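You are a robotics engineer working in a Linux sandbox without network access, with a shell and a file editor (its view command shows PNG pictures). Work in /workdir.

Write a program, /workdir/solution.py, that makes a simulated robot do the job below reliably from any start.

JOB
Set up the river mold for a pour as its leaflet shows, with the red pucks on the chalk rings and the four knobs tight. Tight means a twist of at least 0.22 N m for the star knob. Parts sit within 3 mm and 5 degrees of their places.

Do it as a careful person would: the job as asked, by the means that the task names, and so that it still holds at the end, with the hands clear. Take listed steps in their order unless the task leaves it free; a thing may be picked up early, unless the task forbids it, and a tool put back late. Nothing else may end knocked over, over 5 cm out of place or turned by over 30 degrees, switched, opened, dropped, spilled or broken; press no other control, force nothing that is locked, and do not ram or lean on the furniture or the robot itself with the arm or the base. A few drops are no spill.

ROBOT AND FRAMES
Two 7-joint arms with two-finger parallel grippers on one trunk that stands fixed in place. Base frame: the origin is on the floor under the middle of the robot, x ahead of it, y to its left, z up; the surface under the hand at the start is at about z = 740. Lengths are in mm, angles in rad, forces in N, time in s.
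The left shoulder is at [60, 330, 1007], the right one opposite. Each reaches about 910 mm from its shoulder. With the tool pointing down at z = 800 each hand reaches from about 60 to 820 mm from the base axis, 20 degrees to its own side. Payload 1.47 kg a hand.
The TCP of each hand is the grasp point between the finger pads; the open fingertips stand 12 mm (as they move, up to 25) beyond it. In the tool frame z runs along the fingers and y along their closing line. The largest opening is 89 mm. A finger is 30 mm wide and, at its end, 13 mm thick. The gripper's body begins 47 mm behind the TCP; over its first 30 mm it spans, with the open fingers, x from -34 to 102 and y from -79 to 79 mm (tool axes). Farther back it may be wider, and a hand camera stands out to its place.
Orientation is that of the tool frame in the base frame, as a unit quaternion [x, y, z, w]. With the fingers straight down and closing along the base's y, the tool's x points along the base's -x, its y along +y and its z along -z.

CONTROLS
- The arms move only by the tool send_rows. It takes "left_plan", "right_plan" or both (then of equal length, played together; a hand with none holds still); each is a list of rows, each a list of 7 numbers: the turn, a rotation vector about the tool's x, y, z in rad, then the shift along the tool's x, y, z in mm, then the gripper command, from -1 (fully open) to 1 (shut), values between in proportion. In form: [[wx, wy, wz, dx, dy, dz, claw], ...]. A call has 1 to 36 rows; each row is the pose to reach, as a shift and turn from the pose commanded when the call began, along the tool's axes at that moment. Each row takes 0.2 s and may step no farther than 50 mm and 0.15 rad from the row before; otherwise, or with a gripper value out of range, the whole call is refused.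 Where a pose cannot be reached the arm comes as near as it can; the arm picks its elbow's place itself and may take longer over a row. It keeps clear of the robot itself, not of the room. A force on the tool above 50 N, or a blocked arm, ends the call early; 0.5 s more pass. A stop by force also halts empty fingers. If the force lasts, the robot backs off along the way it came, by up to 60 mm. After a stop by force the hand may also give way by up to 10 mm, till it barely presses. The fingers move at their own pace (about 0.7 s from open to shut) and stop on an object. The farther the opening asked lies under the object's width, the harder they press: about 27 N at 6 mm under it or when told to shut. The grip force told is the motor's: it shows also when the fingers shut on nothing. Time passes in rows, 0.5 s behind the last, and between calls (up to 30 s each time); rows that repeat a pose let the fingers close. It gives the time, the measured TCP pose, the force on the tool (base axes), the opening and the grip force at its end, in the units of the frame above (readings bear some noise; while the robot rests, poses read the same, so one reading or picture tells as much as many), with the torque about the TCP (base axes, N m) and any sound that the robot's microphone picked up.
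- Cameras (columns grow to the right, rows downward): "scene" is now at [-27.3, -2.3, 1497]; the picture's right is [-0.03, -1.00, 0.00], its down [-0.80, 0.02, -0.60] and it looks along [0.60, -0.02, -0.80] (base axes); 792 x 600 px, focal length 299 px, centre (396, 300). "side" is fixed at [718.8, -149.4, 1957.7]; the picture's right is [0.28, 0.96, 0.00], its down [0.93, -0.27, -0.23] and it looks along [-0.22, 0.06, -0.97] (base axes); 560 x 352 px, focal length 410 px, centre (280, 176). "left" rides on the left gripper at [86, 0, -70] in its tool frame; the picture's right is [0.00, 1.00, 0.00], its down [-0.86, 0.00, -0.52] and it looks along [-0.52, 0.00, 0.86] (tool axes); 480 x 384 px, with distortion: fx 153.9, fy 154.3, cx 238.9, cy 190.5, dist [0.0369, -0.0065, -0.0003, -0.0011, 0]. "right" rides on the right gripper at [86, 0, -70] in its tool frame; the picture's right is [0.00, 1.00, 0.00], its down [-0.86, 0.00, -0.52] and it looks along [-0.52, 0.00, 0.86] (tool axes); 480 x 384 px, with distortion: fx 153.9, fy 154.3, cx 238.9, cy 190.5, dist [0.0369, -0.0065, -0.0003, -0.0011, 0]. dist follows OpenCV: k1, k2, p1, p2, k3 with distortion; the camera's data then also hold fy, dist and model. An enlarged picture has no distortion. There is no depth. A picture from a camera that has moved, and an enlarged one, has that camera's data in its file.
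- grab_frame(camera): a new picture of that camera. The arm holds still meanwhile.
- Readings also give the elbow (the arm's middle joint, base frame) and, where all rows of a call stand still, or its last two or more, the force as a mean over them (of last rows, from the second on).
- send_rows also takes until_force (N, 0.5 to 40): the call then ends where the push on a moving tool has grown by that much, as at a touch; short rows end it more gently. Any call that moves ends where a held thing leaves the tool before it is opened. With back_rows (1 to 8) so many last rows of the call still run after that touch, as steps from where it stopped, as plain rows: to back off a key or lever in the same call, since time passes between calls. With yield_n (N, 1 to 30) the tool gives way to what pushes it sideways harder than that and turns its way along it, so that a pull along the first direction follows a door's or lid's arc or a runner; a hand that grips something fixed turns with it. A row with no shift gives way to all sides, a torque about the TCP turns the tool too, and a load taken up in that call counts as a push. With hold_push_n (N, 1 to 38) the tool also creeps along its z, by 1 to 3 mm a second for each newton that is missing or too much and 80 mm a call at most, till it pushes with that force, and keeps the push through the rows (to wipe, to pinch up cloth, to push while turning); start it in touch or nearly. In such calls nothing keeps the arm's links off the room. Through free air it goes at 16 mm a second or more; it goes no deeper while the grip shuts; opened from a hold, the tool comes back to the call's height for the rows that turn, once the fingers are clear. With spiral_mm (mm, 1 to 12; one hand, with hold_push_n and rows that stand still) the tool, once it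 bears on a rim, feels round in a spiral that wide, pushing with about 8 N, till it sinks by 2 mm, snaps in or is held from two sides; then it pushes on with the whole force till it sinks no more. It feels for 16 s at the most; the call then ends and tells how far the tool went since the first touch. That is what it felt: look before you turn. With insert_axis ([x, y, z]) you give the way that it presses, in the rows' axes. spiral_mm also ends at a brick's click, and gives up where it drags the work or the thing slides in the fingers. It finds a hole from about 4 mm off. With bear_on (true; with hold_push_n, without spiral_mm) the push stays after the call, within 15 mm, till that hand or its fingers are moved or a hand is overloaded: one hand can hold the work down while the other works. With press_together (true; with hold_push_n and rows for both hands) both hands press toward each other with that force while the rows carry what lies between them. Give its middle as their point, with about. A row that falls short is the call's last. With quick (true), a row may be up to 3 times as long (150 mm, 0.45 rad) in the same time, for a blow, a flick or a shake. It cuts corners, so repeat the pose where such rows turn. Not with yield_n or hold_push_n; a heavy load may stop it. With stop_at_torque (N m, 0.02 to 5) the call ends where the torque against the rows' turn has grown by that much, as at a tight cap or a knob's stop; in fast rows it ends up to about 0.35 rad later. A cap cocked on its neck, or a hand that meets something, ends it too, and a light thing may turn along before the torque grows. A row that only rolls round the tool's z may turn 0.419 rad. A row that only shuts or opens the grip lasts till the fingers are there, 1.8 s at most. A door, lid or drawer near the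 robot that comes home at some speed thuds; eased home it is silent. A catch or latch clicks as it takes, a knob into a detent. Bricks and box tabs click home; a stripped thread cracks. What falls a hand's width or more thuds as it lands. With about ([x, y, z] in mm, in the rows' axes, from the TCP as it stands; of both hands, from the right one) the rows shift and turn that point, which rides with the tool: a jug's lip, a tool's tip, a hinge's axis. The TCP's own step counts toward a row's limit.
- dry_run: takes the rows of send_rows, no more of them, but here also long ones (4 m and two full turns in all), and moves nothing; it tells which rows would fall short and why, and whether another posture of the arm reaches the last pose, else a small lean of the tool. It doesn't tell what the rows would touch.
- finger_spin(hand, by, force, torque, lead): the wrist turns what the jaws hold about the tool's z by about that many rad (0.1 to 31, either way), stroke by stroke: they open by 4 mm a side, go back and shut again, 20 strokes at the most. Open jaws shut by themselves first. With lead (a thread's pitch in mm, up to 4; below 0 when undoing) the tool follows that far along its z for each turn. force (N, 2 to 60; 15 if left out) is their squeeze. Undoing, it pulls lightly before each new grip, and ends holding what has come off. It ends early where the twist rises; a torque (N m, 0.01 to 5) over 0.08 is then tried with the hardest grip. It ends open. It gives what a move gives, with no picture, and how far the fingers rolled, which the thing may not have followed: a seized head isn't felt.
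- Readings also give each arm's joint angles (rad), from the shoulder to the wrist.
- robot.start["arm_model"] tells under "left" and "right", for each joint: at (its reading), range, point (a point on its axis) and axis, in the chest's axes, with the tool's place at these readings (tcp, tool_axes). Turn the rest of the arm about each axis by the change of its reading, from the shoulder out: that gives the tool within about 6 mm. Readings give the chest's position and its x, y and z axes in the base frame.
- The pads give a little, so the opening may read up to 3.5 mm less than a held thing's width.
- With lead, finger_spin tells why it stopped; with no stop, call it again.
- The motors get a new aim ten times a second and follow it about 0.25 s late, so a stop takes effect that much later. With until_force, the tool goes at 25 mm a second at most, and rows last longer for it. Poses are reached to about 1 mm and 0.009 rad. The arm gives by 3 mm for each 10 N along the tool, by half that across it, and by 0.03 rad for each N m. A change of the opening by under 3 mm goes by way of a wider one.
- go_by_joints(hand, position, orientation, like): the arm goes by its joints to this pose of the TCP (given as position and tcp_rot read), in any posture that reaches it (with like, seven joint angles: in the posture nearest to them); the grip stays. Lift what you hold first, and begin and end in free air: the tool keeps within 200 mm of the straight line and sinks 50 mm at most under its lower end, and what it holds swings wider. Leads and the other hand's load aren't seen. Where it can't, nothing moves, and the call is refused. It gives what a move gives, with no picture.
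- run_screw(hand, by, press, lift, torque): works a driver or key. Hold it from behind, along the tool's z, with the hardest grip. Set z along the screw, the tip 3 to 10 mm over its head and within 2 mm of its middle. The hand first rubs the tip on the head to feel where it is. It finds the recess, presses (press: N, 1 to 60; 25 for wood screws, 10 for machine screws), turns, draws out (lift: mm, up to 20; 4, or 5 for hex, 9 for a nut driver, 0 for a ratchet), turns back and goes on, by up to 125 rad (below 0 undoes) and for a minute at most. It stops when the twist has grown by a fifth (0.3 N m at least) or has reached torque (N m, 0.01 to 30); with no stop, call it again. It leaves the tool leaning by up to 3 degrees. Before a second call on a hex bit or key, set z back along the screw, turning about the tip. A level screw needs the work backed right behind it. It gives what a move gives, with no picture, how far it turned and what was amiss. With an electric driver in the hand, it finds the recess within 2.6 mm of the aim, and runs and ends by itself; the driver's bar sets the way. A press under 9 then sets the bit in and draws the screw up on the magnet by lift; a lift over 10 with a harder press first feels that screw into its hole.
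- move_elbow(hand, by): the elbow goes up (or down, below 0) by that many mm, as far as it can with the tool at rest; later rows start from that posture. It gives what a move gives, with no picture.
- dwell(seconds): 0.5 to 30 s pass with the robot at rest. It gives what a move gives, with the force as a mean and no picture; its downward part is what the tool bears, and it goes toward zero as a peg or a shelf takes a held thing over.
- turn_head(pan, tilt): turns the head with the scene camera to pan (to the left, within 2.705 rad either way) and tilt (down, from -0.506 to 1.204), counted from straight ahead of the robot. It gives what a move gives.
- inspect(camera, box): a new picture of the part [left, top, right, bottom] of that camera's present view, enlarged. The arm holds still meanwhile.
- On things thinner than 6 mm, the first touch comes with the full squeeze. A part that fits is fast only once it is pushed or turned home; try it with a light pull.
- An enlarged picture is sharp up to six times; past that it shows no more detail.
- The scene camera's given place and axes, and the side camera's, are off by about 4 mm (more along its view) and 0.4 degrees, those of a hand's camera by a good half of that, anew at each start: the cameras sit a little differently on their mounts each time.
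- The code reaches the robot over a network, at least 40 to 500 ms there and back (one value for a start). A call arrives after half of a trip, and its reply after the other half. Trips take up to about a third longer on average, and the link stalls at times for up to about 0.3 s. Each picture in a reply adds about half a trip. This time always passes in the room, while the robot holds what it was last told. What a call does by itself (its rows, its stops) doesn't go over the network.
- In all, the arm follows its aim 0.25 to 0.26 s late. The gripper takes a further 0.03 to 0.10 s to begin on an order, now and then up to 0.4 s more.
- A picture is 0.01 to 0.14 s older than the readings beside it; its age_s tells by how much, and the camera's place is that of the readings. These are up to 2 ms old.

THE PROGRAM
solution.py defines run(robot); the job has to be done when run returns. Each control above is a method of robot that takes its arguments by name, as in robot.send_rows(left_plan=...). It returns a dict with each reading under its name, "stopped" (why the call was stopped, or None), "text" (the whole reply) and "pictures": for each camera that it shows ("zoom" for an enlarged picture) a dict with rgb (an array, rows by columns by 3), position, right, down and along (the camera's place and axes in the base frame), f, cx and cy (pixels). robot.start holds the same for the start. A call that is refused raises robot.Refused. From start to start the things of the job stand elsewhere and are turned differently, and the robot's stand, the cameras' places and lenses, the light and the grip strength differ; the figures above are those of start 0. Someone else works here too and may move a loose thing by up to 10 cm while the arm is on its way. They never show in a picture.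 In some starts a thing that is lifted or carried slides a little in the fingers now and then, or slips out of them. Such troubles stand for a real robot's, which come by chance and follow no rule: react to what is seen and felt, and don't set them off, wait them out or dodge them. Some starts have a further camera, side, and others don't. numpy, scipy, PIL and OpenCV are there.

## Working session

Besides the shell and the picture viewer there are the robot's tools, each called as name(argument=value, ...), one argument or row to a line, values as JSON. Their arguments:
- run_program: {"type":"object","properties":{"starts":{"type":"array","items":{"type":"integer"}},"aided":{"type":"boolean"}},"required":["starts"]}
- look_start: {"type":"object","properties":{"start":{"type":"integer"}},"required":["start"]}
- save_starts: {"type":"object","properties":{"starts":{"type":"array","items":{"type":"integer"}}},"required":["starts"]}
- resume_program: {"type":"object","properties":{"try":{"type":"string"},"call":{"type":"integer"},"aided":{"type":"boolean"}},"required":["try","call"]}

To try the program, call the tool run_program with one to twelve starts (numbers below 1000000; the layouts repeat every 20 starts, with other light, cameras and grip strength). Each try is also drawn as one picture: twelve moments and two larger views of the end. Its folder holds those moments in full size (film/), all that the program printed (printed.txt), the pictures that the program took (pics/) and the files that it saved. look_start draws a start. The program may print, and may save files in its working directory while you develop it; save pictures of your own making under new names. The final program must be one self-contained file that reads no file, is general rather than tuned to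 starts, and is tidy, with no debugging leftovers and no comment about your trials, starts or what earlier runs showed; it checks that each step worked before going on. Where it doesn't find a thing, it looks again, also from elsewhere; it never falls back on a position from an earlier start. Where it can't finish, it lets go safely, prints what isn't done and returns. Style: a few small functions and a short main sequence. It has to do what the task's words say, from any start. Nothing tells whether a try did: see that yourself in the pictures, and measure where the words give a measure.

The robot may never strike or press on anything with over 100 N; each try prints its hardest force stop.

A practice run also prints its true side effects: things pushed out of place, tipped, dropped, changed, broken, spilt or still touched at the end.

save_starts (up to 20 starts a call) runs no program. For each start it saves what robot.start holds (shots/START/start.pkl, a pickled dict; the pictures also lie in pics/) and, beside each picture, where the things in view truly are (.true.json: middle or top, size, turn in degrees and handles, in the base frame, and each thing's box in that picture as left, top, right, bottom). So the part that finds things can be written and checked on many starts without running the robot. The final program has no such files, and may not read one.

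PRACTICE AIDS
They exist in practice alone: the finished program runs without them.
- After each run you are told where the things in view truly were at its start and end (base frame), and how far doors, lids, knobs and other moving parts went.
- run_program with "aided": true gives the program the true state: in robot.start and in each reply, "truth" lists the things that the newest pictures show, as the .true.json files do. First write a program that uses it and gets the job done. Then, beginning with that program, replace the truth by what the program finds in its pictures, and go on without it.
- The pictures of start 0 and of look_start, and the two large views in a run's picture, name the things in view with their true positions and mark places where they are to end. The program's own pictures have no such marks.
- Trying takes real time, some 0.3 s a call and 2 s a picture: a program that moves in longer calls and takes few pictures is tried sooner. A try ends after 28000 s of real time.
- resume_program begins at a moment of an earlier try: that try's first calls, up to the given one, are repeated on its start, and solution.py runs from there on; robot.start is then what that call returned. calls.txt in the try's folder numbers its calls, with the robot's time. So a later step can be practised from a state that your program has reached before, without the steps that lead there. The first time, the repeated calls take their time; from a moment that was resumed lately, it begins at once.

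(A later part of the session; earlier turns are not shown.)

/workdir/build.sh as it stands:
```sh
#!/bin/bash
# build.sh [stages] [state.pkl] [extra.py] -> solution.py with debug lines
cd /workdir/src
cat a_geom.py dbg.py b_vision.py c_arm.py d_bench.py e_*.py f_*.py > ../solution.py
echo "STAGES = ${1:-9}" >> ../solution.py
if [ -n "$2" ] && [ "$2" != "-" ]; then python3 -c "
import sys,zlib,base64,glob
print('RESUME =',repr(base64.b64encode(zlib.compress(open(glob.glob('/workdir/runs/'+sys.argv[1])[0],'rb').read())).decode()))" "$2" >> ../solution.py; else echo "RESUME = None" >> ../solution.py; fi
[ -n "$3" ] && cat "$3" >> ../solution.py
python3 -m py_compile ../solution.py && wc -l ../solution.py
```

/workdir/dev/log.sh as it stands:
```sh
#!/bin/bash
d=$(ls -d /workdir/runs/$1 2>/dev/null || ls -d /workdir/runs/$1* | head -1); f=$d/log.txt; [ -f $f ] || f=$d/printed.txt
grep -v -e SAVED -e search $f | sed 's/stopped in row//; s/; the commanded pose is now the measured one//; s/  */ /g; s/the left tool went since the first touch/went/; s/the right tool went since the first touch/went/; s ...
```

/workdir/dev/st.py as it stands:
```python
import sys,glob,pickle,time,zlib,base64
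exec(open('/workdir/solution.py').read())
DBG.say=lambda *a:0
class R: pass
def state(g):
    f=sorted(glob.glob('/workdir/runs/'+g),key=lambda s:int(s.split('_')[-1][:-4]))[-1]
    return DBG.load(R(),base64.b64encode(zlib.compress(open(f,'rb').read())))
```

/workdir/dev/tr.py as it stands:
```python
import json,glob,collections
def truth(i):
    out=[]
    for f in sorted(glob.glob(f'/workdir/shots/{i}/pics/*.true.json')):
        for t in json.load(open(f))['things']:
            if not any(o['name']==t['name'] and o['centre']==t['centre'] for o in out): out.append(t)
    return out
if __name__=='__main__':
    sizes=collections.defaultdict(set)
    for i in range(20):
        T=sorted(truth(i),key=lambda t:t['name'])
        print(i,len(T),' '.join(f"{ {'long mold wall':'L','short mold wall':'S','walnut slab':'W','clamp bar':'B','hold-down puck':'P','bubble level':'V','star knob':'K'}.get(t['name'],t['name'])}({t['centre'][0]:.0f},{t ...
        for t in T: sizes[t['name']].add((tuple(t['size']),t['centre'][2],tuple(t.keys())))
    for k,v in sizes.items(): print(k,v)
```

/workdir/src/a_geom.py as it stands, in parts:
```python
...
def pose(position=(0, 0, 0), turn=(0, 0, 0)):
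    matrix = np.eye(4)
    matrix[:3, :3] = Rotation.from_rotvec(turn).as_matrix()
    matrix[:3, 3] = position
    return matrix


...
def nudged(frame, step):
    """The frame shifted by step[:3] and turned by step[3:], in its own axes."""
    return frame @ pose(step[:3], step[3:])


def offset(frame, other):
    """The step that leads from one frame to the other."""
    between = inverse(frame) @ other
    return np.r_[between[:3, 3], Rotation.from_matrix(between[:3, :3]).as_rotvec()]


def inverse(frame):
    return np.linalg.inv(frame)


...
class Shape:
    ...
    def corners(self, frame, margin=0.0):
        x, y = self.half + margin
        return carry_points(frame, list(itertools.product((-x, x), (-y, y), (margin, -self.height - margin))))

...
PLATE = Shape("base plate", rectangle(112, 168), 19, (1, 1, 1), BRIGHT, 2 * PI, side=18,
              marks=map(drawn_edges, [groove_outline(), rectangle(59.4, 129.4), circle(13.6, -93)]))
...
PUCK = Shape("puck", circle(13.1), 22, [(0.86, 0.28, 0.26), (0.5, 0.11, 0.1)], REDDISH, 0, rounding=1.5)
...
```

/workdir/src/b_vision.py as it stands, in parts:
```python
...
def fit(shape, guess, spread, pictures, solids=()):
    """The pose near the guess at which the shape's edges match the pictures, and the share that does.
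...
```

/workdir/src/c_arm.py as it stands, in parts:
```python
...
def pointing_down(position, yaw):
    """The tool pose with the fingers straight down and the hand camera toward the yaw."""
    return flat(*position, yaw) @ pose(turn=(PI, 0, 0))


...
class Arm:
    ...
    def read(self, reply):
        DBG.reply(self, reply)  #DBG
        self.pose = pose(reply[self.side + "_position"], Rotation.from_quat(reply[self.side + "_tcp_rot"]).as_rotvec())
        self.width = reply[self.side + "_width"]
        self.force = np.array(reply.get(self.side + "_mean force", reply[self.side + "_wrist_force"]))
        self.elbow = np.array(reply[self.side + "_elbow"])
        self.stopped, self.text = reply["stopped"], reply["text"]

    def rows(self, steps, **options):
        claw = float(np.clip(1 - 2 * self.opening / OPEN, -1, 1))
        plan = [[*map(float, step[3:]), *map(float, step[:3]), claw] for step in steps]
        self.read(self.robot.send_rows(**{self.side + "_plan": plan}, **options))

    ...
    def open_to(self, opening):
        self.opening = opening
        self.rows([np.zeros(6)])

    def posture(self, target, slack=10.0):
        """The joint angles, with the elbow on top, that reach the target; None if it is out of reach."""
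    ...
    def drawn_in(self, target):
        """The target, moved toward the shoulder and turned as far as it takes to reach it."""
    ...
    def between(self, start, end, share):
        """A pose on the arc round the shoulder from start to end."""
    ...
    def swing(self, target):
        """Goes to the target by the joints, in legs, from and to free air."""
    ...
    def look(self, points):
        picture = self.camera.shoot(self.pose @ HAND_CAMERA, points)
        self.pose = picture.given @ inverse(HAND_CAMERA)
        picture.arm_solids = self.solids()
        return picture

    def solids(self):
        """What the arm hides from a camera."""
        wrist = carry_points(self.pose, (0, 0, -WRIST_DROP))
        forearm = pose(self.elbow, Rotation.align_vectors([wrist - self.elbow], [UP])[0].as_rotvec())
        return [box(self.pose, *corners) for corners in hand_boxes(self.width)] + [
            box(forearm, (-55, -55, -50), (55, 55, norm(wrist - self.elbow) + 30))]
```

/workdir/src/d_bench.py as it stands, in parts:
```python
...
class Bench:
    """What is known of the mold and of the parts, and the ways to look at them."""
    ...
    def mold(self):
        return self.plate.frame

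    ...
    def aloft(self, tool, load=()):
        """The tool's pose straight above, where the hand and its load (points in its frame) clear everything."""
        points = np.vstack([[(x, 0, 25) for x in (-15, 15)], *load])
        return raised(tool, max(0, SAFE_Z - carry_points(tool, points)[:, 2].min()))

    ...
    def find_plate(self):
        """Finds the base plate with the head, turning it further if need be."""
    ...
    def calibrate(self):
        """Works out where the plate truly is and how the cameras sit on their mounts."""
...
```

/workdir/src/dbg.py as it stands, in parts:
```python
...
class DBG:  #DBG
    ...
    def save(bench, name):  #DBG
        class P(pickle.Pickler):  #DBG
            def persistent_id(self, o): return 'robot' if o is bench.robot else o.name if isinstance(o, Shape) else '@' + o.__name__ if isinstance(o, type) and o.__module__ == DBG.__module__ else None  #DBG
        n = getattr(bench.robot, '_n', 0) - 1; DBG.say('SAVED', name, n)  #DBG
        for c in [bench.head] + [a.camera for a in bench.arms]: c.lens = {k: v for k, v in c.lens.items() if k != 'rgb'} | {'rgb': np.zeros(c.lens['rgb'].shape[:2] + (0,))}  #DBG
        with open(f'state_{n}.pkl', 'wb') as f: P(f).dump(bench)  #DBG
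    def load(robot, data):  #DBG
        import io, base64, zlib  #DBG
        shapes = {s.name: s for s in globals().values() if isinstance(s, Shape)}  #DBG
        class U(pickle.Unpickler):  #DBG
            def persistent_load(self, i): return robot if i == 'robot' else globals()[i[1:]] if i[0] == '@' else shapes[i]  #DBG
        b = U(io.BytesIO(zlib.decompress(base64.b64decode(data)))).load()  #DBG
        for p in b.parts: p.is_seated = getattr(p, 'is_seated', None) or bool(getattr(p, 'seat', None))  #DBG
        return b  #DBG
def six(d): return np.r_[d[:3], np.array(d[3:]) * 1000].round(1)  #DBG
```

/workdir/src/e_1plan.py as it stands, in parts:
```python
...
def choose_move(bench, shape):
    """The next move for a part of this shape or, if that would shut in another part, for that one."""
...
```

View /workdir/dev/a.png

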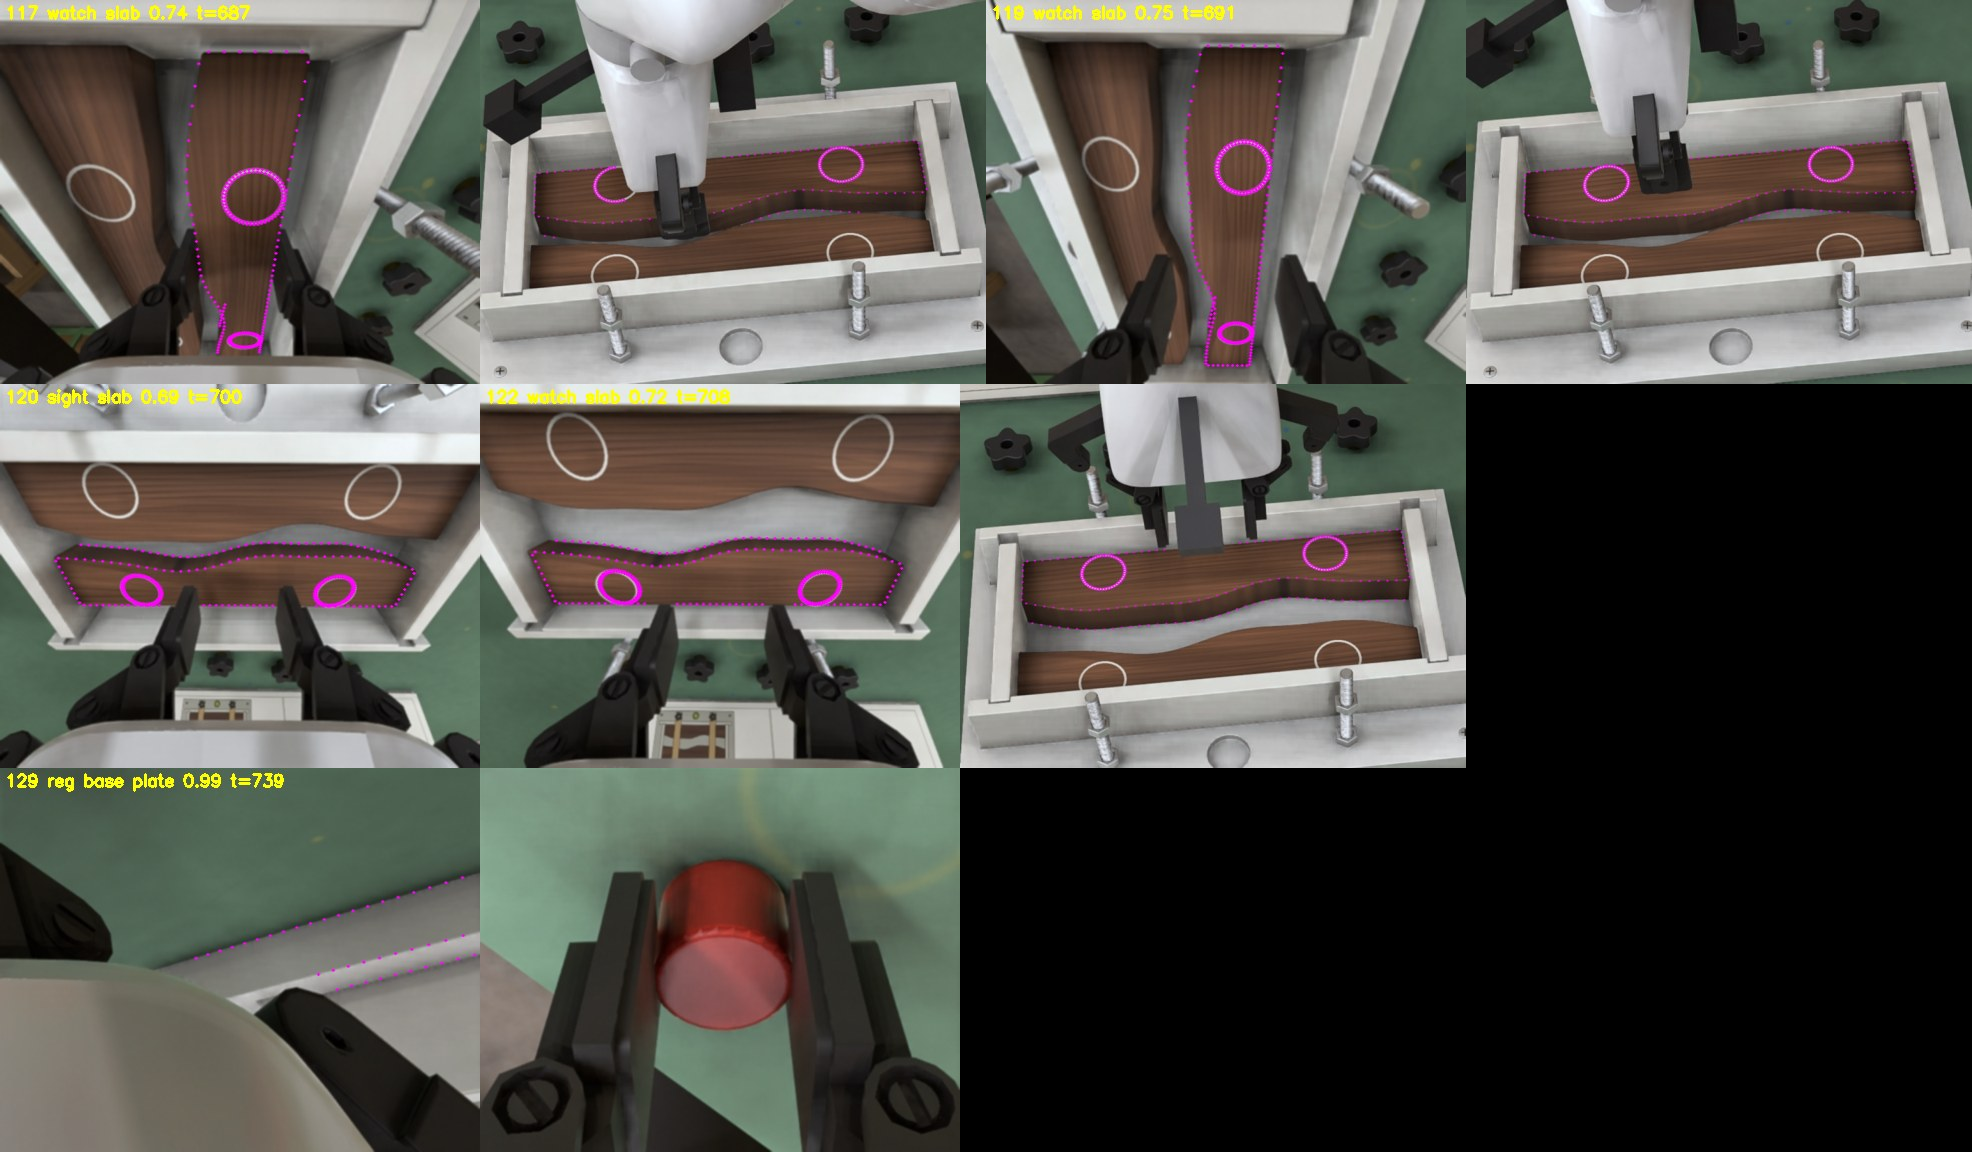

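```bash
cd /workdir && ./build.sh && cat > dev/t1.py <<'E'
exec(open('/workdir/dev/st.py').read())
b=state('019_start1/state_439.pkl')
m=choose_move(b,PUCK); a=m.arm
print(a.side,m.pick.roll,m.place.roll, m.pick.tool[:3,3],m.place.tool[:3,3])
s=b.aloft(m.pick.tool,m.load); e=b.aloft(m.place.tool,m.load)
for sh in (0,.5,1):
    f=a.between(s,e,sh); print(f[:3,3],f[:3,2],a.posture(f,8))
rng=np.random.default_rng(0); bad=0
for i in range(300):
    s2=s@pose(rng.normal(size=3),rng.normal(size=3)*0.005)
    try: a.drawn_in(s2); a.drawn_in(a.between(s2,e,1))
    except Trouble: bad+=1
print(bad)
for o in b.arms: print(o.side,o.pose[:3,3],o.parked)
E
python3 dev/t1.py; sed -n '445,460p' runs/019_start1/calls.txt | cut -c1-250
```

```text
1577 ../solution.py
left 0.5237802405448445 0.5159916986284036 [398.02 452.96 773.89] [473.24  95.42 814.89]
[398.02 452.96 896.89] [ 0. -0. -1.] [-0.35 -0.28  0.    2.54  0.    0.88  0.52]
[475.97 295.1  896.89] [ 0. -0. -1.] [ 0.08 -0.08  0.    2.35  0.    0.88  0.52]
[473.24  95.42 896.89] [-0. -0. -1.] [0.52 0.1  0.   2.13 0.   0.91 0.52]
0
left [ 249.1  560.2 1000.4] True
right [553.64  20.95 847.56] False
445 718.8 s inspect
446 723.3 s send_rows
447 723.4 s inspect
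448 724.4 s send_rows
449 725.9 s send_rows
450 727.0 s send_rows
451 728.4 s send_rows
452 729.9 s send_rows
453 730.8 s go_by_joints
454 730.9 s inspect
455 731.2 s inspect
456 731.5 s inspect
457 736.9 s send_rows
458 737.1 s inspect
459 737.3 s inspect
460 737.6 s inspect
```

```bash
cd /workdir && dev/log.sh 019_start3 | awk -F'#' '{split($2,a,"]"); if (a[1]>=530 && a[1]<=880) print}' | grep -v -e "review [lck]" | cut -c1-150 | head -110
```

```text
[647s #533] watch 0.67 0.67 moved [ 0.7 0. 0.5 -0. -0.1 0. ] 172 off [ 0.7 -0.8 5.3 -0.3 -0.5 1.5]
[649s #537] watch 0.83 0.83 moved [-0.1 0. 0. -0. -0. -0. ] 174 off [-0.1 0.8 -2.2 -0.2 -0.7 0.9]
[653s #543] check 0.88 0.88 moved [ 2.7 -1. 2.4 0. -0.1 -0. ] 176 off [ 2.7 -0.2 0.2 -0.2 -0.8 0.9] at [512.63 -5.58 803.18]
[653s #543] MOVE puck left [375.17 398.31 762. ] 0.0 -> [ 510.41 -155.38 803. ] 4.5
[660s #549] sight puck 0.72 [ 1. -0.3 0. 0. 0. -0. ] 177
[664s #551] sight puck 0.0 [-0. -0. 0. 0. 0. 0.] 178
[664s #551] TROUBLE a puck is not where it was
[664s #551] hand at [371.33 396.95 794.22]
[668s #554] review slab seated 0.85 0.85 [ 0.2 0.2 0. 0. 0. -3.1]
[668s #554] review slab seated 0.49 0.93 [-0.1 -0.4 -0. 0. 0. 0.6]
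[668s #554] review puck seated 1.0 0.94 [-0. 0.2 0. 0. 0. -0. ]
[668s #554] review puck seated 1.0 0.86 [-0.1 -0.2 0. 0. 0. -0. ]
[668s #554] review puck loose 1.0 0.79 [ 0. -0.1 0. 0. 0. -0. ]
[668s #554] MOVE puck left [425.81 377.19 762. ] 0.0 -> [ 510.41 -155.38 803. ] 4.6
[678s #560] sight puck 0.78 [ 1.1 0.1 0. 0. 0. -0. ] 179
[682s #562] sight puck 0.74 [ 1.6 0.2 -0. 0. 0. -0. ] 180
[685s #565] at grasp [ 0.5 0.2 0.6 1.2 2.6 -2.3]
[686s #566] width 25.8
[692s #570] watch 0.81 0.81 moved [-3.1 0.6 0.3 -0. 0.1 -0. ] 182 off [-3.5 0.8 84.3 -3.7 1.7 -0.4]
[697s #574] watch 0.83 0.83 moved [-0.5 -0.2 -0.3 -0. 0. -0. ] 184 off [ 0.6 -0.2 21.1 -0.4 -2.8 -1.2]
[699s #578] watch 0.76 0.76 moved [-1.5 -0.1 -1.3 -0.1 0.1 0. ] 186 off [-2.1 -0.3 1.1 -1.1 -3.2 -0.8]
[700s #582] watch 0.68 0.68 moved [ 0.1 0.3 -0. 0. -0. -0. ] 188 off [ 0.1 -0. -1.4 8.4 4. -0.8]
[705s #588] check 0.86 0.86 moved [ 1.8 -0.2 1.1 -0. -0. 0. ] 190 off [ 2. -0.2 -0.3 8.3 3.9 -0.8] at [ 512.41 -155.57 802.69]
[705s #588] MOVE puck left [ 512.41 -155.57 803. ] 0.0 -> [509.98 -5.38 803. ] 10.4
[712s #594] sight puck 0.78 [ 0.3 0.4 0. 0. 0. -0. ] 191
[714s #596] sight puck 0.88 [ 0.8 0.2 0. 0. 0. -0. ] 192
[717s #599] at grasp [ 0.4 0. 1.7 0. 0. -1.9]
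[718s #600] width 26.2
[723s #603] watch 0.81 0.81 moved [-2. 0.3 0.2 -0. 0. -0. ] 194 off [-2.3 -0.7 83.1 -0.1 -2. -0.4]
[727s #607] > left 3 (left hand): touch [1.0, -0.6, -0.1] [-0.02, -0.01, -0.02]
[727s #607] watch 0.63 0.63 moved [-0.2 -0. -0.5 0. -0. -0. ] 196 off [-0.4 0.9 21.6 -0.8 0.3 -0.2]
[729s #611] > left 1 (left hand): touch [0.1, 0.0, 1.1] [0.0, -0.01, -0.03]
[729s #611] watch 0.72 0.72 moved [ 0.2 0.2 0.5 0. -0. 0. ] 198 off [ 0.1 0.8 22.1 -0.8 0.1 -0.4]
[731s #615] > left 2 (left hand): touch [-0.2, -0.3, 0.9] [0.01, 0.0, 0.01]
[731s #615] watch 0.74 0.74 moved [ 0.3 -0.1 0.3 -0.1 -0. 0. ] 200 off [ 0.7 0.8 21.9 -0.5 0.5 -0.2]
[738s #619] watch 0.75 0.75 moved [-0.1 -0.1 -0. 0. 0. 0. ] 202 off [ 0.1 -0.5 21.7 -6.2 -2.6 1.3]
[740s #623] > left 3 (left hand): touch [0.1, -0.1, 0.8] [0.01, 0.03, 0.01]
[740s #623] watch 0.74 0.74 moved [ 0. 0.1 0. -0. 0. 0. ] 204 off [ 0. -0.7 21.7 -2.9 -3.3 2.1]
[747s #627] watch 0.77 0.77 moved [-0.3 0.2 -0.4 0.1 0. 0. ] 206 off [-0.2 -0.3 22.1 1.1 2.7 0.8]
[748s #631] > left 2 (left hand): touch [-0.1, -0.4, 0.9] [-0.03, -0.03, -0.01]
[748s #631] watch 0.60 0.60 moved [ 0. -0.4 -0.4 -0. 0. 0. ] 208 off [-0.1 -0.2 21. 2. 5.3 0.3]
[750s #635] > left 1 (left hand): touch [0.5, 1.0, 1.3] [-0.03, 0.03, 0.05]
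[750s #635] watch 0.54 0.54 moved [-0.3 -0.1 -0.3 0. 0. 0. ] 210 off [-0.7 -0.4 20.4 2.1 5.7 0.4]
[752s #639] > left 2 (left hand): touch [-0.2, 1.0, 0.8] [-0.02, 0.03, 0.01]
[752s #639] watch 0.63 0.63 moved [ 1. -0.1 0.7 -0.1 -0. 0. ] 212 off [ 0.5 -0.6 21.1 2. 5.7 0.4]
[759s #643] watch 0.69 0.69 moved [-0.2 -0.1 -0.1 0.1 0. -0. ] 214 off [-0.6 -0.2 21.5 2. -6.7 0.8]
[761s #647] > left 2 (left hand): touch [-0.7, 0.7, 0.9] [-0.02, 0.03, -0.02]
[761s #647] watch 0.72 0.72 moved [-0.4 0.3 0.4 -0. 0. 0. ] 216 off [-0.8 0.2 22. 2.6 -5.9 0.6]
[768s #651] watch 0.77 0.77 moved [ 0.1 0.1 0. -0.1 0. 0. ] 218 off [-0.1 -0.7 21.7 -3.8 1.4 -5.7]
[770s #655] > left 3 (left hand): touch [-0.5, 0.6, 1.0] [0.02, 0.0, -0.03]
[770s #655] watch 0.74 0.74 moved [-0.1 0.1 -0.2 -0. 0. 0. ] 220 off [-0.2 -0.6 21.5 -4. 0.8 -5.8]
[771s #659] > left 1 (left hand): touch [0.2, 0.2, 0.8] [-0.01, -0.02, 0.02]
[771s #659] watch 0.70 0.70 moved [ 0.1 0. 0.1 -0. -0. 0. ] 222 off [-0.3 -0.4 21.8 -2.8 -5. -0.9]
[773s #663] > left 3 (left hand): touch [-0.3, 0.1, -0.4] [0.02, -0.03, 0.0]
[773s #663] watch 0.72 0.72 moved [ 0.1 -0. 0.1 -0. -0. 0. ] 224 off [ 0. -0.4 21.6 -2.4 6.4 -0.3]
[780s #667] watch 0.78 0.78 moved [-0.2 0.1 -0.3 -0.1 -0. 0. ] 226 off [ 0.3 0. 21.9 1. -6.2 -0.9]
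[782s #671] > left 2 (left hand): touch [-0.4, 0.1, 1.9] [0.01, 0.03, 0.02]
[782s #671] watch 0.78 0.78 moved [-0. 0. -0.1 -0.1 -0. 0. ] 228 off [ 0.3 -0. 22.1 1.4 -7.3 0.3]
[789s #675] watch 0.74 0.74 moved [ 0. -0. 0.1 -0. -0. 0. ] 230 off [-0.2 0.1 21.9 -2.9 3.7 -1.1]
[791s #679] > left 2 (left hand): touch [0.0, 0.1, 0.9] [-0.02, -0.01, 0.03]
[791s #679] watch 0.75 0.75 moved [-0.1 -0. -0. 0. -0. 0. ] 232 off [-0.3 0.5 22.2 -1.3 6.2 -1.1]
[793s #683] > left 1 (left hand): touch [-0.6, -0.3, 1.0] [-0.01, -0.02, 0.0]
[793s #683] watch 0.74 0.74 moved [ 0.2 0. 0.1 -0. -0. 0. ] 234 off [ 0.1 0.7 22.1 -1.3 6. -1. ]
[794s #687] > left 3 (left hand): touch [0.2, -0.9, 1.2] [-0.03, -0.02, -0.01]
[794s #687] watch 0.75 0.75 moved [-0.1 -0. -0.1 -0. -0. 0. ] 236 off [ 0. 0.6 22.1 -0.9 6.3 -1.1]
[802s #691] watch 0.75 0.75 moved [ 0.1 -0. 0. 0. -0. 0. ] 238 off [-0.2 -1.1 21.9 -0.6 -4. 4.6]
[803s #695] > left 3 (left hand): touch [-0.2, -1.0, 1.6] [-0.04, 0.0, -0.02]
[803s #695] watch 0.71 0.71 moved [-0. 0. -0. -0. -0. 0.] 240 off [-0.3 -0.7 22. -0.3 -3.5 4.2]
[811s #699] watch 0.68 0.68 moved [-0.1 0. -0.4 -0. -0. 0. ] 242 off [ 0.2 -0.3 21.5 1.8 5.3 -4. ]
[812s #703] > left 3 (left hand): touch [0.1, 0.4, 0.7] [-0.04, 0.0, 0.01]
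[812s #703] watch 0.75 0.75 moved [ 0.3 -0.1 0.6 -0. -0. 0. ] 244 off [ 0.2 0. 21.8 0.5 1.8 -5.1]
[812s #703] TROUBLE a puck does not go into its place
[817s #708] watch 0.85 0.85 moved [-0.3 0.3 -0.4 -0. 0. -0. ] 246 off [-1.8 0.3 83.8 0.4 0.1 -3.4]
[822s #712] watch 0.71 0.71 moved [-0. -0.1 -0.1 -0.1 0. 0. ] 248 off [-0.5 0.7 6.1 0.2 -0.4 4.5]
[824s #716] > left 3 (left hand): touch [0.1, 0.4, 2.0] [-0.02, -0.03, 0.0]
[824s #716] watch 0.70 0.70 moved [-0.1 -0. -0.1 -0.1 0. 0. ] 250 off [ 0.1 -0.1 0.3 -1.3 1. 4.6]
[828s #722] hand at [ 510.7 -156.05 815.17]
[833s #725] review slab seated 0.85 0.78 [ 0.1 0.1 0. 0. 0. -2.5]
[833s #725] review slab seated 0.49 0.93 [-0.1 -0.4 0. 0. 0. 0.7]
[833s #725] review puck seated 1.0 0.95 [ 0. 0.2 0. 0. 0. -0. ]
[833s #725] review puck seated 1.0 0.85 [-0.1 -0.3 0. 0. 0. -0. ]
[833s #725] review puck loose 1.0 0.81 [ 0.1 -0.2 0. 0. 0. 0. ]
[876s #743] hunted puck 0.62 [ 512.09 -155.99 792.45] 0.0 252
[876s #743] MOVE puck left [512.63 -5.58 803. ] 0.0 -> [509.98 -5.38 803. ] 11.9
[900s #748] sight puck 0.77 [-0.6 1. 0. 0. 0. -0. ] 253
[903s #750] sight puck 0.86 [ 1.3 -0.9 0. 0. 0. 0. ] 254
[906s #753] at grasp [-1.2 0.2 0.6 2. -2. 1.8]
[907s #754] width 25.6
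[910s #757] watch 0.78 0.78 moved [ 0.2 -0.1 0.4 0.1 -0. -0. ] 256 off [ 0.7 0.2 83.2 -0.7 -0.8 -1. ]
[914s #761] watch 0.70 0.70 moved [ 0.4 0.1 -0.3 0. -0. -0. ] 258 off [ 0.2 0.1 21.7 1.5 1.5 -1.2]
[916s #765] watch 0.83 0.83 moved [-0.3 0.5 0. 0. -0. 0. ] 260 off [-0.4 0. 3.9 2.1 2.8 -1.2]
[918s #769] watch 0.84 0.84 moved [-0.6 -0.1 -0.5 -0. 0.1 0. ] 262 off [-0.6 -0.4 -0.5 -1.4 -0. -0.7]
[922s #775] check 0.70 0.70 moved [ 0.1 -0.4 0. -0. 0.1 0. ] 264 off [-0.5 -0.8 -0.5 -1.5 0. -0.7] at [509.51 -6.15 802.51]
[922s #775] MOVE drag puck left [ 512.09 -155.99 803.45] 0.0 -> [ 483.8 -127.71 803.45] 3.0
[944s #782] sight puck 0.73 [-0.6 -0.2 0. -0. -0. -0. ] 265
[951s #786] check 0.17 0.61 moved [ 8.2 5.3 7.7 0. -0.1 -0. ] 267 off [ 8.2 5.3 7.7 0. -0.1 -0. ] at [ 487.02 -136.96 811.18]
[951s #786] MOVE puck right [ 487.02 -136.96 811.18] 0.0 -> [ 510.41 -155.38 803. ] 4.6
[965s #795] sight puck 0.44 [-0. -0. -0. 0. -0. 0.] 268
[968s #797] sight puck 0.46 [-1.9 -0.2 0. 0. -0. 0. ] 269
[970s #800] at grasp [ 0. 1. -1.4 6.5 3.2 -2.3]
[972s #801] > right 1 (right hand): the force on the tool passed its limit at 50 N (the readings are from after the stop) [0.4, -0.3, 2.1] [-0.03, -0.
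[972s #801] width 0.0
[972s #801] TROUBLE the fingers missed a puck
[975s #804] hand at [ 480.9 -135.5 826.9]
[980s #807] review slab seated 0.85 0.66 [ 1.6 2.8 0. 0. 0. -16.1]
[980s #807] review slab seated 0.49 0.93 [-0.1 -0.3 0. 0. 0. 1. ]
[980s #807] review puck seated 1.0 0.95 [ 0. 0.2 0. 0. 0. -0. ]
[980s #807] review puck seated 1.0 0.86 [-0.1 -0.2 -0. 0. 0. -0. ]
[980s #807] review puck seated 1.0 0.92 [-1.4 2.1 -0. 0. 0. -0. ]
[1024s #825] hunted puck 0.66 [ 493.42 -153.18 792.37] 0.0 271
```

```bash
cd /workdir && cat > src/x4.py <<'E'

def run(robot):
    arm = Arm(robot, "right")
    arm.swing(pointing_down((500, -100, 900), 0.5))
    cmd = pointing_down((500, -100, 900), 0.5)
    home = cmd.copy()
    rng = np.random.default_rng(1)
    out = []
    for i in range(90):
        kind = rng.choice(5, p=[.35, .2, .15, .15, .15])
        tgt = nudged(home, np.r_[rng.uniform(-1, 1, 3) * (3, 3, 25)[kind % 3], rng.normal(size=3) * 0.003]) if kind in (0, 2, 3) else cmd
        step = offset(cmd, tgt)
        if kind == 4: arm.open_to(rng.uniform(20, 60))
        elif kind == 3: arm.rows([step, step, step])
        else: arm.rows([step / 2, step])
        cmd = nudged(cmd, step)
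        out.append(np.r_[kind, step[:3], six(offset(cmd, arm.pose))])
    np.save('e.npy', np.array(out))
E
./build.sh 9 - x4.py
```

```text
1595 ../solution.py
```

run_program(
  starts=[0],
  aided=true,
)

```text
start 0: the program ran to its end; ended at 96 s after 91 calls; force stops 0; side effects: none; picture: runs/020_start0/film.png
truly, at the start (base frame, mm): long mold wall middle [552.0, 167.0, 762.0], turned 8.0 degrees; short mold wall middle [526.0, 296.0, 762.0], turned -90.0 degrees; walnut slab middle [499.0, -283.0, 751.0], turned -3.0 degrees; clamp bar middle [550.0, -477.0, 748.0], turned 95.0 degrees; long mold wall middle [621.0, 241.0, 762.0], turned 0.0 degrees; short mold wall middle [473.0, 448.0, 762.0], turned -171.0 degrees; walnut slab middle [579.0, -381.0, 751.0], turned 177.0 degrees; clamp bar middle [522.0, -568.0, 748.0], turned 89.0 degrees; hold-down puck middle [394.0, 268.0, 751.0], turned -28.0 degrees; hold-down puck middle [592.0, 349.0, 751.0], turned 151.0 degrees; hold-down puck middle [722.0, 369.0, 751.0], turned -177.0 degrees; hold-down puck middle [368.0, 171.0, 751.0], turned -3.0 degrees; bubble level middle [522.0, 363.0, 747.0], turned -8.0 degrees; star knob middle [695.0, -13.0, 750.0], turned 96.0 degrees; star knob middle [738.0, 75.0, 750.0], turned -113.0 degrees; star knob middle [756.0, -224.0, 750.0], turned -169.0 degrees
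truly, at the end (base frame, mm): long mold wall middle [552.0, 167.0, 762.0], turned 8.0 degrees; short mold wall middle [526.0, 296.0, 762.0], turned -90.0 degrees; walnut slab middle [499.0, -283.0, 751.0], turned -3.0 degrees; clamp bar middle [550.0, -477.0, 748.0], turned 95.0 degrees; long mold wall middle [621.0, 241.0, 762.0], turned 0.0 degrees; short mold wall middle [473.0, 448.0, 762.0], turned -171.0 degrees; walnut slab middle [579.0, -381.0, 751.0], turned 177.0 degrees; clamp bar middle [522.0, -568.0, 748.0], turned 89.0 degrees; hold-down puck middle [394.0, 268.0, 751.0], turned -28.0 degrees; hold-down puck middle [592.0, 349.0, 751.0], turned 151.0 degrees; hold-down puck middle [722.0, 369.0, 751.0], turned -177.0 degrees; hold-down puck middle [368.0, 171.0, 751.0], turned -3.0 degrees; bubble level middle [522.0, 363.0, 747.0], turned -8.0 degrees; star knob middle [695.0, -13.0, 750.0], turned 96.0 degrees; star knob middle [738.0, 75.0, 750.0], turned -113.0 degrees; star knob middle [756.0, -224.0, 750.0], turned -169.0 degrees
```

```bash
cd /workdir && python3 -c "
import numpy as np
np.set_printoptions(precision=1,suppress=True,linewidth=200)
e=np.load('runs/020_start0/e.npy'); print(e[:45]); print(e[:,4:].mean(0), e[:,4:].std(0), np.diff(e[:,4:],axis=0).std(0))"
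```

```text
[[  1.   -0.    0.    0.   -0.3  -0.4   0.4   0.5  -1.9  -5.5]
 [  4.    0.    0.    0.   -0.2  -0.5   0.4   2.4  -1.4   0.8]
 [  4.   -0.    0.    0.   -0.2  -0.5   0.4   2.4  -1.4   0.8]
 [  1.    0.    0.    0.   -0.2  -0.5   0.4   2.4  -1.4   0.8]
 [  3.   -0.5   0.3  -2.8   0.5  -1.9   0.4   2.3  -3.1   3. ]
 [  3.   -0.6  -0.6   0.6  -1.2  -0.9  -0.    3.3   0.9   1.6]
 [  3.   -0.1   0.2   5.1   0.4  -0.1   1.4   1.9  -2.1   1.3]
 [  0.   -0.7   2.9  -2.8  -0.6   0.4   1.   -3.9   1.9   3.9]
 [  2.   22.9 -25.8   1.4  -1.1  -0.6   0.8  -5.2  -1.    0.5]
 [  4.   -0.    0.    0.   -1.3  -0.6   1.   -3.3  -0.5   0.5]
 [  0.  -18.8  23.1  -1.3  -0.2  -1.2   0.5  -1.1  -2.9  -1. ]
 [  2.   12.3 -15.5  15.   -1.2   0.9   1.4  -3.4   0.2  -4.2]
 [  4.    0.    0.    0.   -1.4   0.9   1.8  -2.9  -1.7  -4.2]
 [  1.    0.    0.    0.   -1.4   0.9   1.7  -2.9  -1.7  -4.2]
 [  0.  -17.3  16.3 -13.8  -1.1   2.3   0.9  -1.    0.3   0.3]
 [  2.   18.2  22.4 -18.7  -0.3  -1.    1.8   2.6   0.4   1.3]
 [  2.  -39.  -14.5  38.5  -0.9   0.5   0.1  -2.4   2.7   0.2]
 [  0.   25.4 -10.3 -19.    1.   -0.5   0.5  -2.6  -2.   -1.1]
 [  1.    0.    0.    0.    1.   -0.5   0.6  -2.7  -2.    0.8]
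 [  0.   -0.5  -0.2  -2.6  -0.3   0.4  -0.9   1.7   3.2  -4.3]
 [  0.   -0.3   1.2   2.    0.8   1.6  -0.5  -1.    2.   -3.7]
 [  2.   14.7  -7.2   0.8   0.2  -1.5   0.8  -0.7   1.6  -0.1]
 [  0.  -18.    6.6  -0.5   0.6  -0.    2.4  -0.6   0.4  -1.2]
 [  1.   -0.    0.    0.    0.6   0.2   2.3  -2.6  -0.1  -1.2]
 [  2.    0.4   5.8  15.4   0.5  -0.7   1.9  -1.2   5.9  -2.9]
 [  1.    0.    0.   -0.    0.4  -0.9   1.8  -1.2   5.9  -2.9]
 [  0.    0.3  -5.5 -18.1  -1.1  -0.9   0.5  -2.9   2.   -2.7]
 [  3.    3.5   2.8   1.7  -1.    0.2  -0.1  -4.9   1.4  -1.1]
 [  0.   -1.8  -3.3  -2.8  -0.3  -0.4   0.2   1.6   0.9   2.1]
 [  3.    0.2  -0.4   5.   -0.2  -1.5   1.2  -1.1   4.2   5.9]
 [  0.    1.2   0.2  -3.4  -0.2  -1.1   0.8   2.9  -2.7   0.3]
 [  4.    0.    0.    0.   -0.1  -1.1   0.7   2.9  -2.7   0.3]
 [  2.   -0.3  -7.7  -4.5  -0.2  -1.2   0.2  -1.1   2.4  -5.1]
 [  3.   -1.9  10.4   4.5  -0.2  -0.8   0.    0.6   4.5   0.3]
 [  1.    0.    0.    0.   -0.2  -0.8  -0.2   0.6   4.5   0.3]
 [  4.    0.    0.    0.   -0.2  -0.8  -0.2   0.6   4.5   0.3]
 [  3.    0.5  -2.6   3.1   1.   -0.4  -0.2   1.5   3.3   2.4]
 [  3.    1.    3.6  -1.7  -0.7  -1.5  -1.2  -1.1  -2.    2.2]
 [  1.    0.   -0.    0.   -0.8  -1.6  -1.2  -1.1  -2.    2.2]
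 [  1.    0.    0.    0.   -0.8  -1.6  -1.2  -1.1  -2.    2.2]
 [  1.    0.    0.    0.   -0.8  -1.6  -1.2  -1.1  -2.    2.2]
 [  0.   -2.3  -1.5  -1.5  -1.   -1.2   0.2  -7.5   1.7  -4.6]
 [  3.    2.3  -1.7   2.4   0.2   0.5  -1.1  -5.7   2.3  -4.8]
 [  1.    0.    0.    0.    0.1   0.4  -1.   -5.7   2.3  -4.8]
 [  3.   -0.4   1.9  -4.5   1.5  -0.2  -0.8  -4.1  -1.1   4.3]]
[-0.2 -0.1  0.2 -0.4  0.1 -0.6] [0.8 1.  1.  3.  2.5 3. ] [0.8 1.  0.9 2.8 2.9 3.1]
```

```bash
cd /workdir && cat > src/x4.py <<'E'

def run(robot):
    bench = Bench(robot); bench.find_plate(); bench.calibrate()
    arm = bench.arms[1]
    home = pointing_down(bench.mold[:3, 3] + (0, 0, 110), 1.5)
    arm.swing(home)
    cmd = home.copy()
    rng = np.random.default_rng(1)
    out = []
    for i in range(40):
        tgt = nudged(home, np.r_[rng.uniform(-1, 1, 3) * 4, rng.normal(size=3) * 0.003])
        step = offset(cmd, tgt)
        arm.rows([step / 2, step])
        cmd = nudged(cmd, step)
        a = offset(cmd, arm.pose)
        p = arm.look(bench.plate.corners(8))
        b = offset(cmd, arm.pose)
        frame, share = fit(PLATE, bench.mold, (2, 2, 2, .006, .006, .006), [p], bench.solids(bench.plate))
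        c = offset(cmd, bench.mold @ inverse(frame) @ arm.pose)
        out.append(np.r_[six(a), six(b), six(c)])
    np.save('e.npy', np.array(out))
E
./build.sh 9 - x4.py
```

```text
1598 ../solution.py
```

run_program(
  starts=[0],
  aided=true,
)

```text
start 0: the program ran to its end; ended at 104 s after 113 calls; force stops 0; side effects: none; picture: runs/021_start0/film.png
truly, at the start (base frame, mm): long mold wall middle [552.0, 167.0, 762.0], turned 8.0 degrees; short mold wall middle [526.0, 296.0, 762.0], turned -90.0 degrees; walnut slab middle [499.0, -283.0, 751.0], turned -3.0 degrees; clamp bar middle [550.0, -477.0, 748.0], turned 95.0 degrees; long mold wall middle [621.0, 241.0, 762.0], turned 0.0 degrees; short mold wall middle [473.0, 448.0, 762.0], turned -171.0 degrees; walnut slab middle [579.0, -381.0, 751.0], turned 177.0 degrees; clamp bar middle [522.0, -568.0, 748.0], turned 89.0 degrees; hold-down puck middle [394.0, 268.0, 751.0], turned -28.0 degrees; hold-down puck middle [592.0, 349.0, 751.0], turned 151.0 degrees; hold-down puck middle [722.0, 369.0, 751.0], turned -177.0 degrees; hold-down puck middle [368.0, 171.0, 751.0], turned -3.0 degrees; bubble level middle [522.0, 363.0, 747.0], turned -8.0 degrees; star knob middle [695.0, -13.0, 750.0], turned 96.0 degrees; star knob middle [738.0, 75.0, 750.0], turned -113.0 degrees; star knob middle [756.0, -224.0, 750.0], turned -169.0 degrees
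truly, at the end (base frame, mm): long mold wall middle [552.0, 167.0, 762.0], turned 8.0 degrees; short mold wall middle [526.0, 296.0, 762.0], turned -90.0 degrees; walnut slab middle [499.0, -283.0, 751.0], turned -3.0 degrees; clamp bar middle [550.0, -477.0, 748.0], turned 95.0 degrees; long mold wall middle [621.0, 241.0, 762.0], turned 0.0 degrees; short mold wall middle [473.0, 448.0, 762.0], turned -171.0 degrees; walnut slab middle [579.0, -381.0, 751.0], turned 177.0 degrees; clamp bar middle [522.0, -568.0, 748.0], turned 89.0 degrees; hold-down puck middle [394.0, 268.0, 751.0], turned -28.0 degrees; hold-down puck middle [592.0, 349.0, 751.0], turned 151.0 degrees; hold-down puck middle [722.0, 369.0, 751.0], turned -177.0 degrees; hold-down puck middle [368.0, 171.0, 751.0], turned -3.0 degrees; bubble level middle [522.0, 363.0, 747.0], turned -8.0 degrees; star knob middle [695.0, -13.0, 750.0], turned 96.0 degrees; star knob middle [738.0, 75.0, 750.0], turned -113.0 degrees; star knob middle [756.0, -224.0, 750.0], turned -169.0 degrees
```

```bash
cd /workdir && python3 -c "
import numpy as np
np.set_printoptions(precision=2,suppress=True,linewidth=200)
e=np.load('runs/021_start0/e.npy'); print(e[:8]); a,b,c=e[:,:6],e[:,6:12],e[:,12:]
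for n,x in (('read',a),('cam',b),('true',c),('cam-read',b-a),('true-read',c-a)): print(n,x.mean(0),x.std(0))
print([np.corrcoef(a[:,i],c[:,i])[0,1].round(2) for i in range(6)])"
```

```text
[[-0.4 -0.2  0.7  5.3 -4.2  0.   0.4  0.  -1.1  5.4 -1.9  1.3 -0.4  0.7 -0.4  7.5 -0.2  0.5]
 [ 0.8  1.6 -1.2 -1.  -2.9 -0.3  1.   1.4 -0.8 -0.6 -1.   1.3  0.2  1.5 -1.3  2.1  2.3  0.3]
 [ 1.5  0.6 -1.5 -0.4 -1.6  2.2  1.7 -0.4 -0.9  0.3  0.5  3.8  1.4  0.5 -1.3  1.6  2.5  3.1]
 [ 0.7 -1.  -1.8  0.7 -6.7 -1.7  0.7 -1.7  0.1  0.4 -3.8  1.1  0.1 -0.1 -2.1  3.6 -0.8 -1.4]
 [ 0.4 -0.3 -0.3  2.6 -2.1  0.7 -0.  -1.6 -0.1  1.5 -2.   2.7 -0.3 -1.  -0.9  4.8  1.4  1.3]
 [-1.4 -0.7  0.1 -6.2 -4.8 -0.6 -1.4 -1.7  0.7 -5.8 -0.9  0.9 -1.4 -0.5 -0.8 -3.2  1.4  0.2]
 [-1.  -2.2  1.   1.   2.2  3.4 -1.2 -0.3  1.5  1.1  4.7  3.4 -1.2 -0.6  0.1  3.2  6.4  3.7]
 [-0.   0.3 -1.4  1.1 -1.6  2.9 -0.1 -0.8  1.1 -0.3  0.9  5.1 -0.5 -0.2 -1.   2.5  3.   3.9]]
read [ 0.16 -0.19  0.17  0.47 -0.29  0.53] [0.9  0.75 0.93 2.75 2.89 2.41]
cam [-0.15 -0.04  0.1   0.92  0.42  0.82] [0.81 0.95 0.89 2.6  2.45 2.22]
true [-0.13  0.34 -0.61  2.82  3.07  0.15] [0.61 0.65 0.67 2.52 2.27 2.4 ]
cam-read [-0.31  0.14 -0.07  0.44  0.71  0.29] [0.76 1.07 1.1  1.24 1.42 1.6 ]
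true-read [-0.29  0.53 -0.77  2.35  3.37 -0.38] [0.57 0.6  0.66 1.03 1.28 1.26]
[np.float64(0.78), np.float64(0.64), np.float64(0.7), np.float64(0.93), np.float64(0.9), np.float64(0.86)]
```

```bash
cd /workdir && cat dev/h.py dev/hh.sh dev/plan.py; ls runs/019_start16/pics | sed -n '1,6p'; ls runs/019_start16/pics | wc -l; du -sh runs; df -h /workdir | tail -1
```

```text
import sys; sys.path.insert(0,'/workdir/dev')
import drops, os
from drops import *
os.makedirs('/tmp/h',exist_ok=True); os.chdir('/tmp/h')
for k in ('EK','AW'):
    if k in os.environ: setattr(drops,k,float(os.environ[k]))
for i in map(int,sys.argv[1:]):
    b,shape,site,pics,tr=load(i); t0=time.time()
    g,q=b.locate(shape,pics,site[:2],220); t1=time.time()
    m=(g@shape.middle)[:3,3]; tilt=np.degrees(tilt_of(g))
    t=min(tr,key=lambda t:norm(np.array(t['centre'])-m)) if tr else dict(centre=[0,0,0],tilt=0)
    e=norm(np.array(t['centre'])-m); dt=abs(tilt-t['tilt'])
    if shape in TWO_FACED: dt=min(dt,abs(180-tilt-t['tilt']))
    print(i,shape.name,'OK ' if e<5 and dt<12 else 'BAD',f"share {q:.2f} tot {max(r[0] for r in DBG.rated):.2f} err {e:.0f} tilt {tilt:.0f}/{t['tilt']} {t1-t0:.0f}s",flush=True)
    DBG.k=i-1; DBG.fit('h',shape,g,q,pics,b.solids())
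#!/bin/bash
export OMP_NUM_THREADS=1; cd /workdir; a=(); b=(); k=0
for i in ${@:-$(seq 0 48)}; do if ((k++%2)); then a+=($i); else b+=($i); fi; done
python3 dev/h.py ${a[@]} > /tmp/ha 2>&1 & python3 dev/h.py ${b[@]} > /tmp/hb 2>&1; wait; cat /tmp/ha /tmp/hb | sort -k2,2 -k1,1n
import sys,time,pickle; sys.path.insert(0,'/workdir/dev')
from tr import truth
exec(open('/workdir/solution.py').read())
NM={'long mold wall':LONG_WALL,'short mold wall':SHORT_WALL,'walnut slab':SLAB,'clamp bar':BAR,'hold-down puck':PUCK,'bubble level':LEVEL,'star knob':KNOB}
def tpose(t):
    sh=NM[t['name']]; yaw=np.radians(t['yaw'])+(PI/2 if sh in(SHORT_WALL,BAR) else 0)
    return flat(t['centre'][0],t['centre'][1],TABLE+sh.height,yaw)
class R: pass
DBG.say=lambda *a:0
LF={0:(300,54),2:(322,-16),15:(310,-108),1:(280,60),3:(290,70),6:(272,10),7:(268,40),8:(310,-30),9:(304,26),10:(308,-20),11:(286,50),12:(264,102),13:(258,-70),14:(272,-70),16:(296,0),17:(310,-68)}
plates=pickle.load(open('/workdir/dev/plates.pkl','rb'))
def make(i):
    r=R(); r.start=pickle.load(open(f'/workdir/shots/{i}/start.pkl','rb')); r.start.setdefault('stopped',None); r.start['text']=''
    b=Bench(r); b.plate=Part(PLATE,flat(*plates[i],759)); b.studs=[Part(shape, b.mold @ flat(x, y, shape.height)) for x, y in STUDS for shape in (STUD, NUT)]
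    b.parts=[Part(NM[t['name']],tpose(t)) for t in truth(i)]
    b.leaflet=b.mold@flat(*LF.get(i,(285,0)),-19,-PI/2)
    return b
def sim(b):
    out=[]; t0=time.time(); last=None
    for k in range(40):
        shape=next_shape(b)
        if not shape: break
        if shape is not last: out.append('|'); last=shape
        try: m=choose_move(b,shape)
        except Trouble as e:
            out.append(f'FAIL({shape.name} {[p.frame[:2,3] for p in b.loose(shape)]})'); break
        p=m.part; p.frame=(m.seat or m.onward[0]).frame; p.is_seated=any(s.has(p) for s in empty_seats(b,p.shape))
        out.append(f"{m.arm.side[0]}{'' if p.is_seated else '*'}{'' if p.shape is shape else p.shape.name}{'' if m.hold.depth else 'D'}{'' if m.seat else 'H'}:{m.cost:.0f}")
    return ' '.join(out)+f' {time.time()-t0:.0f}s'
if __name__=='__main__':
  from st import DBG as _
  for i in map(int,sys.argv[1:]) if sys.argv[1:] else range(20):
    b=make(i); b.parts.append(Part(KNOB,b.mold@flat(190,-260 if i%2 else 240,1)))
    print(i,plates[i],sim(b),flush=True)
000_left.json
000_left.png
000_right.json
000_right.png
000_scene.json
000_scene.png
998
4.8G	runs
/dev/vda        252G  6.2G   75G   8% /
```

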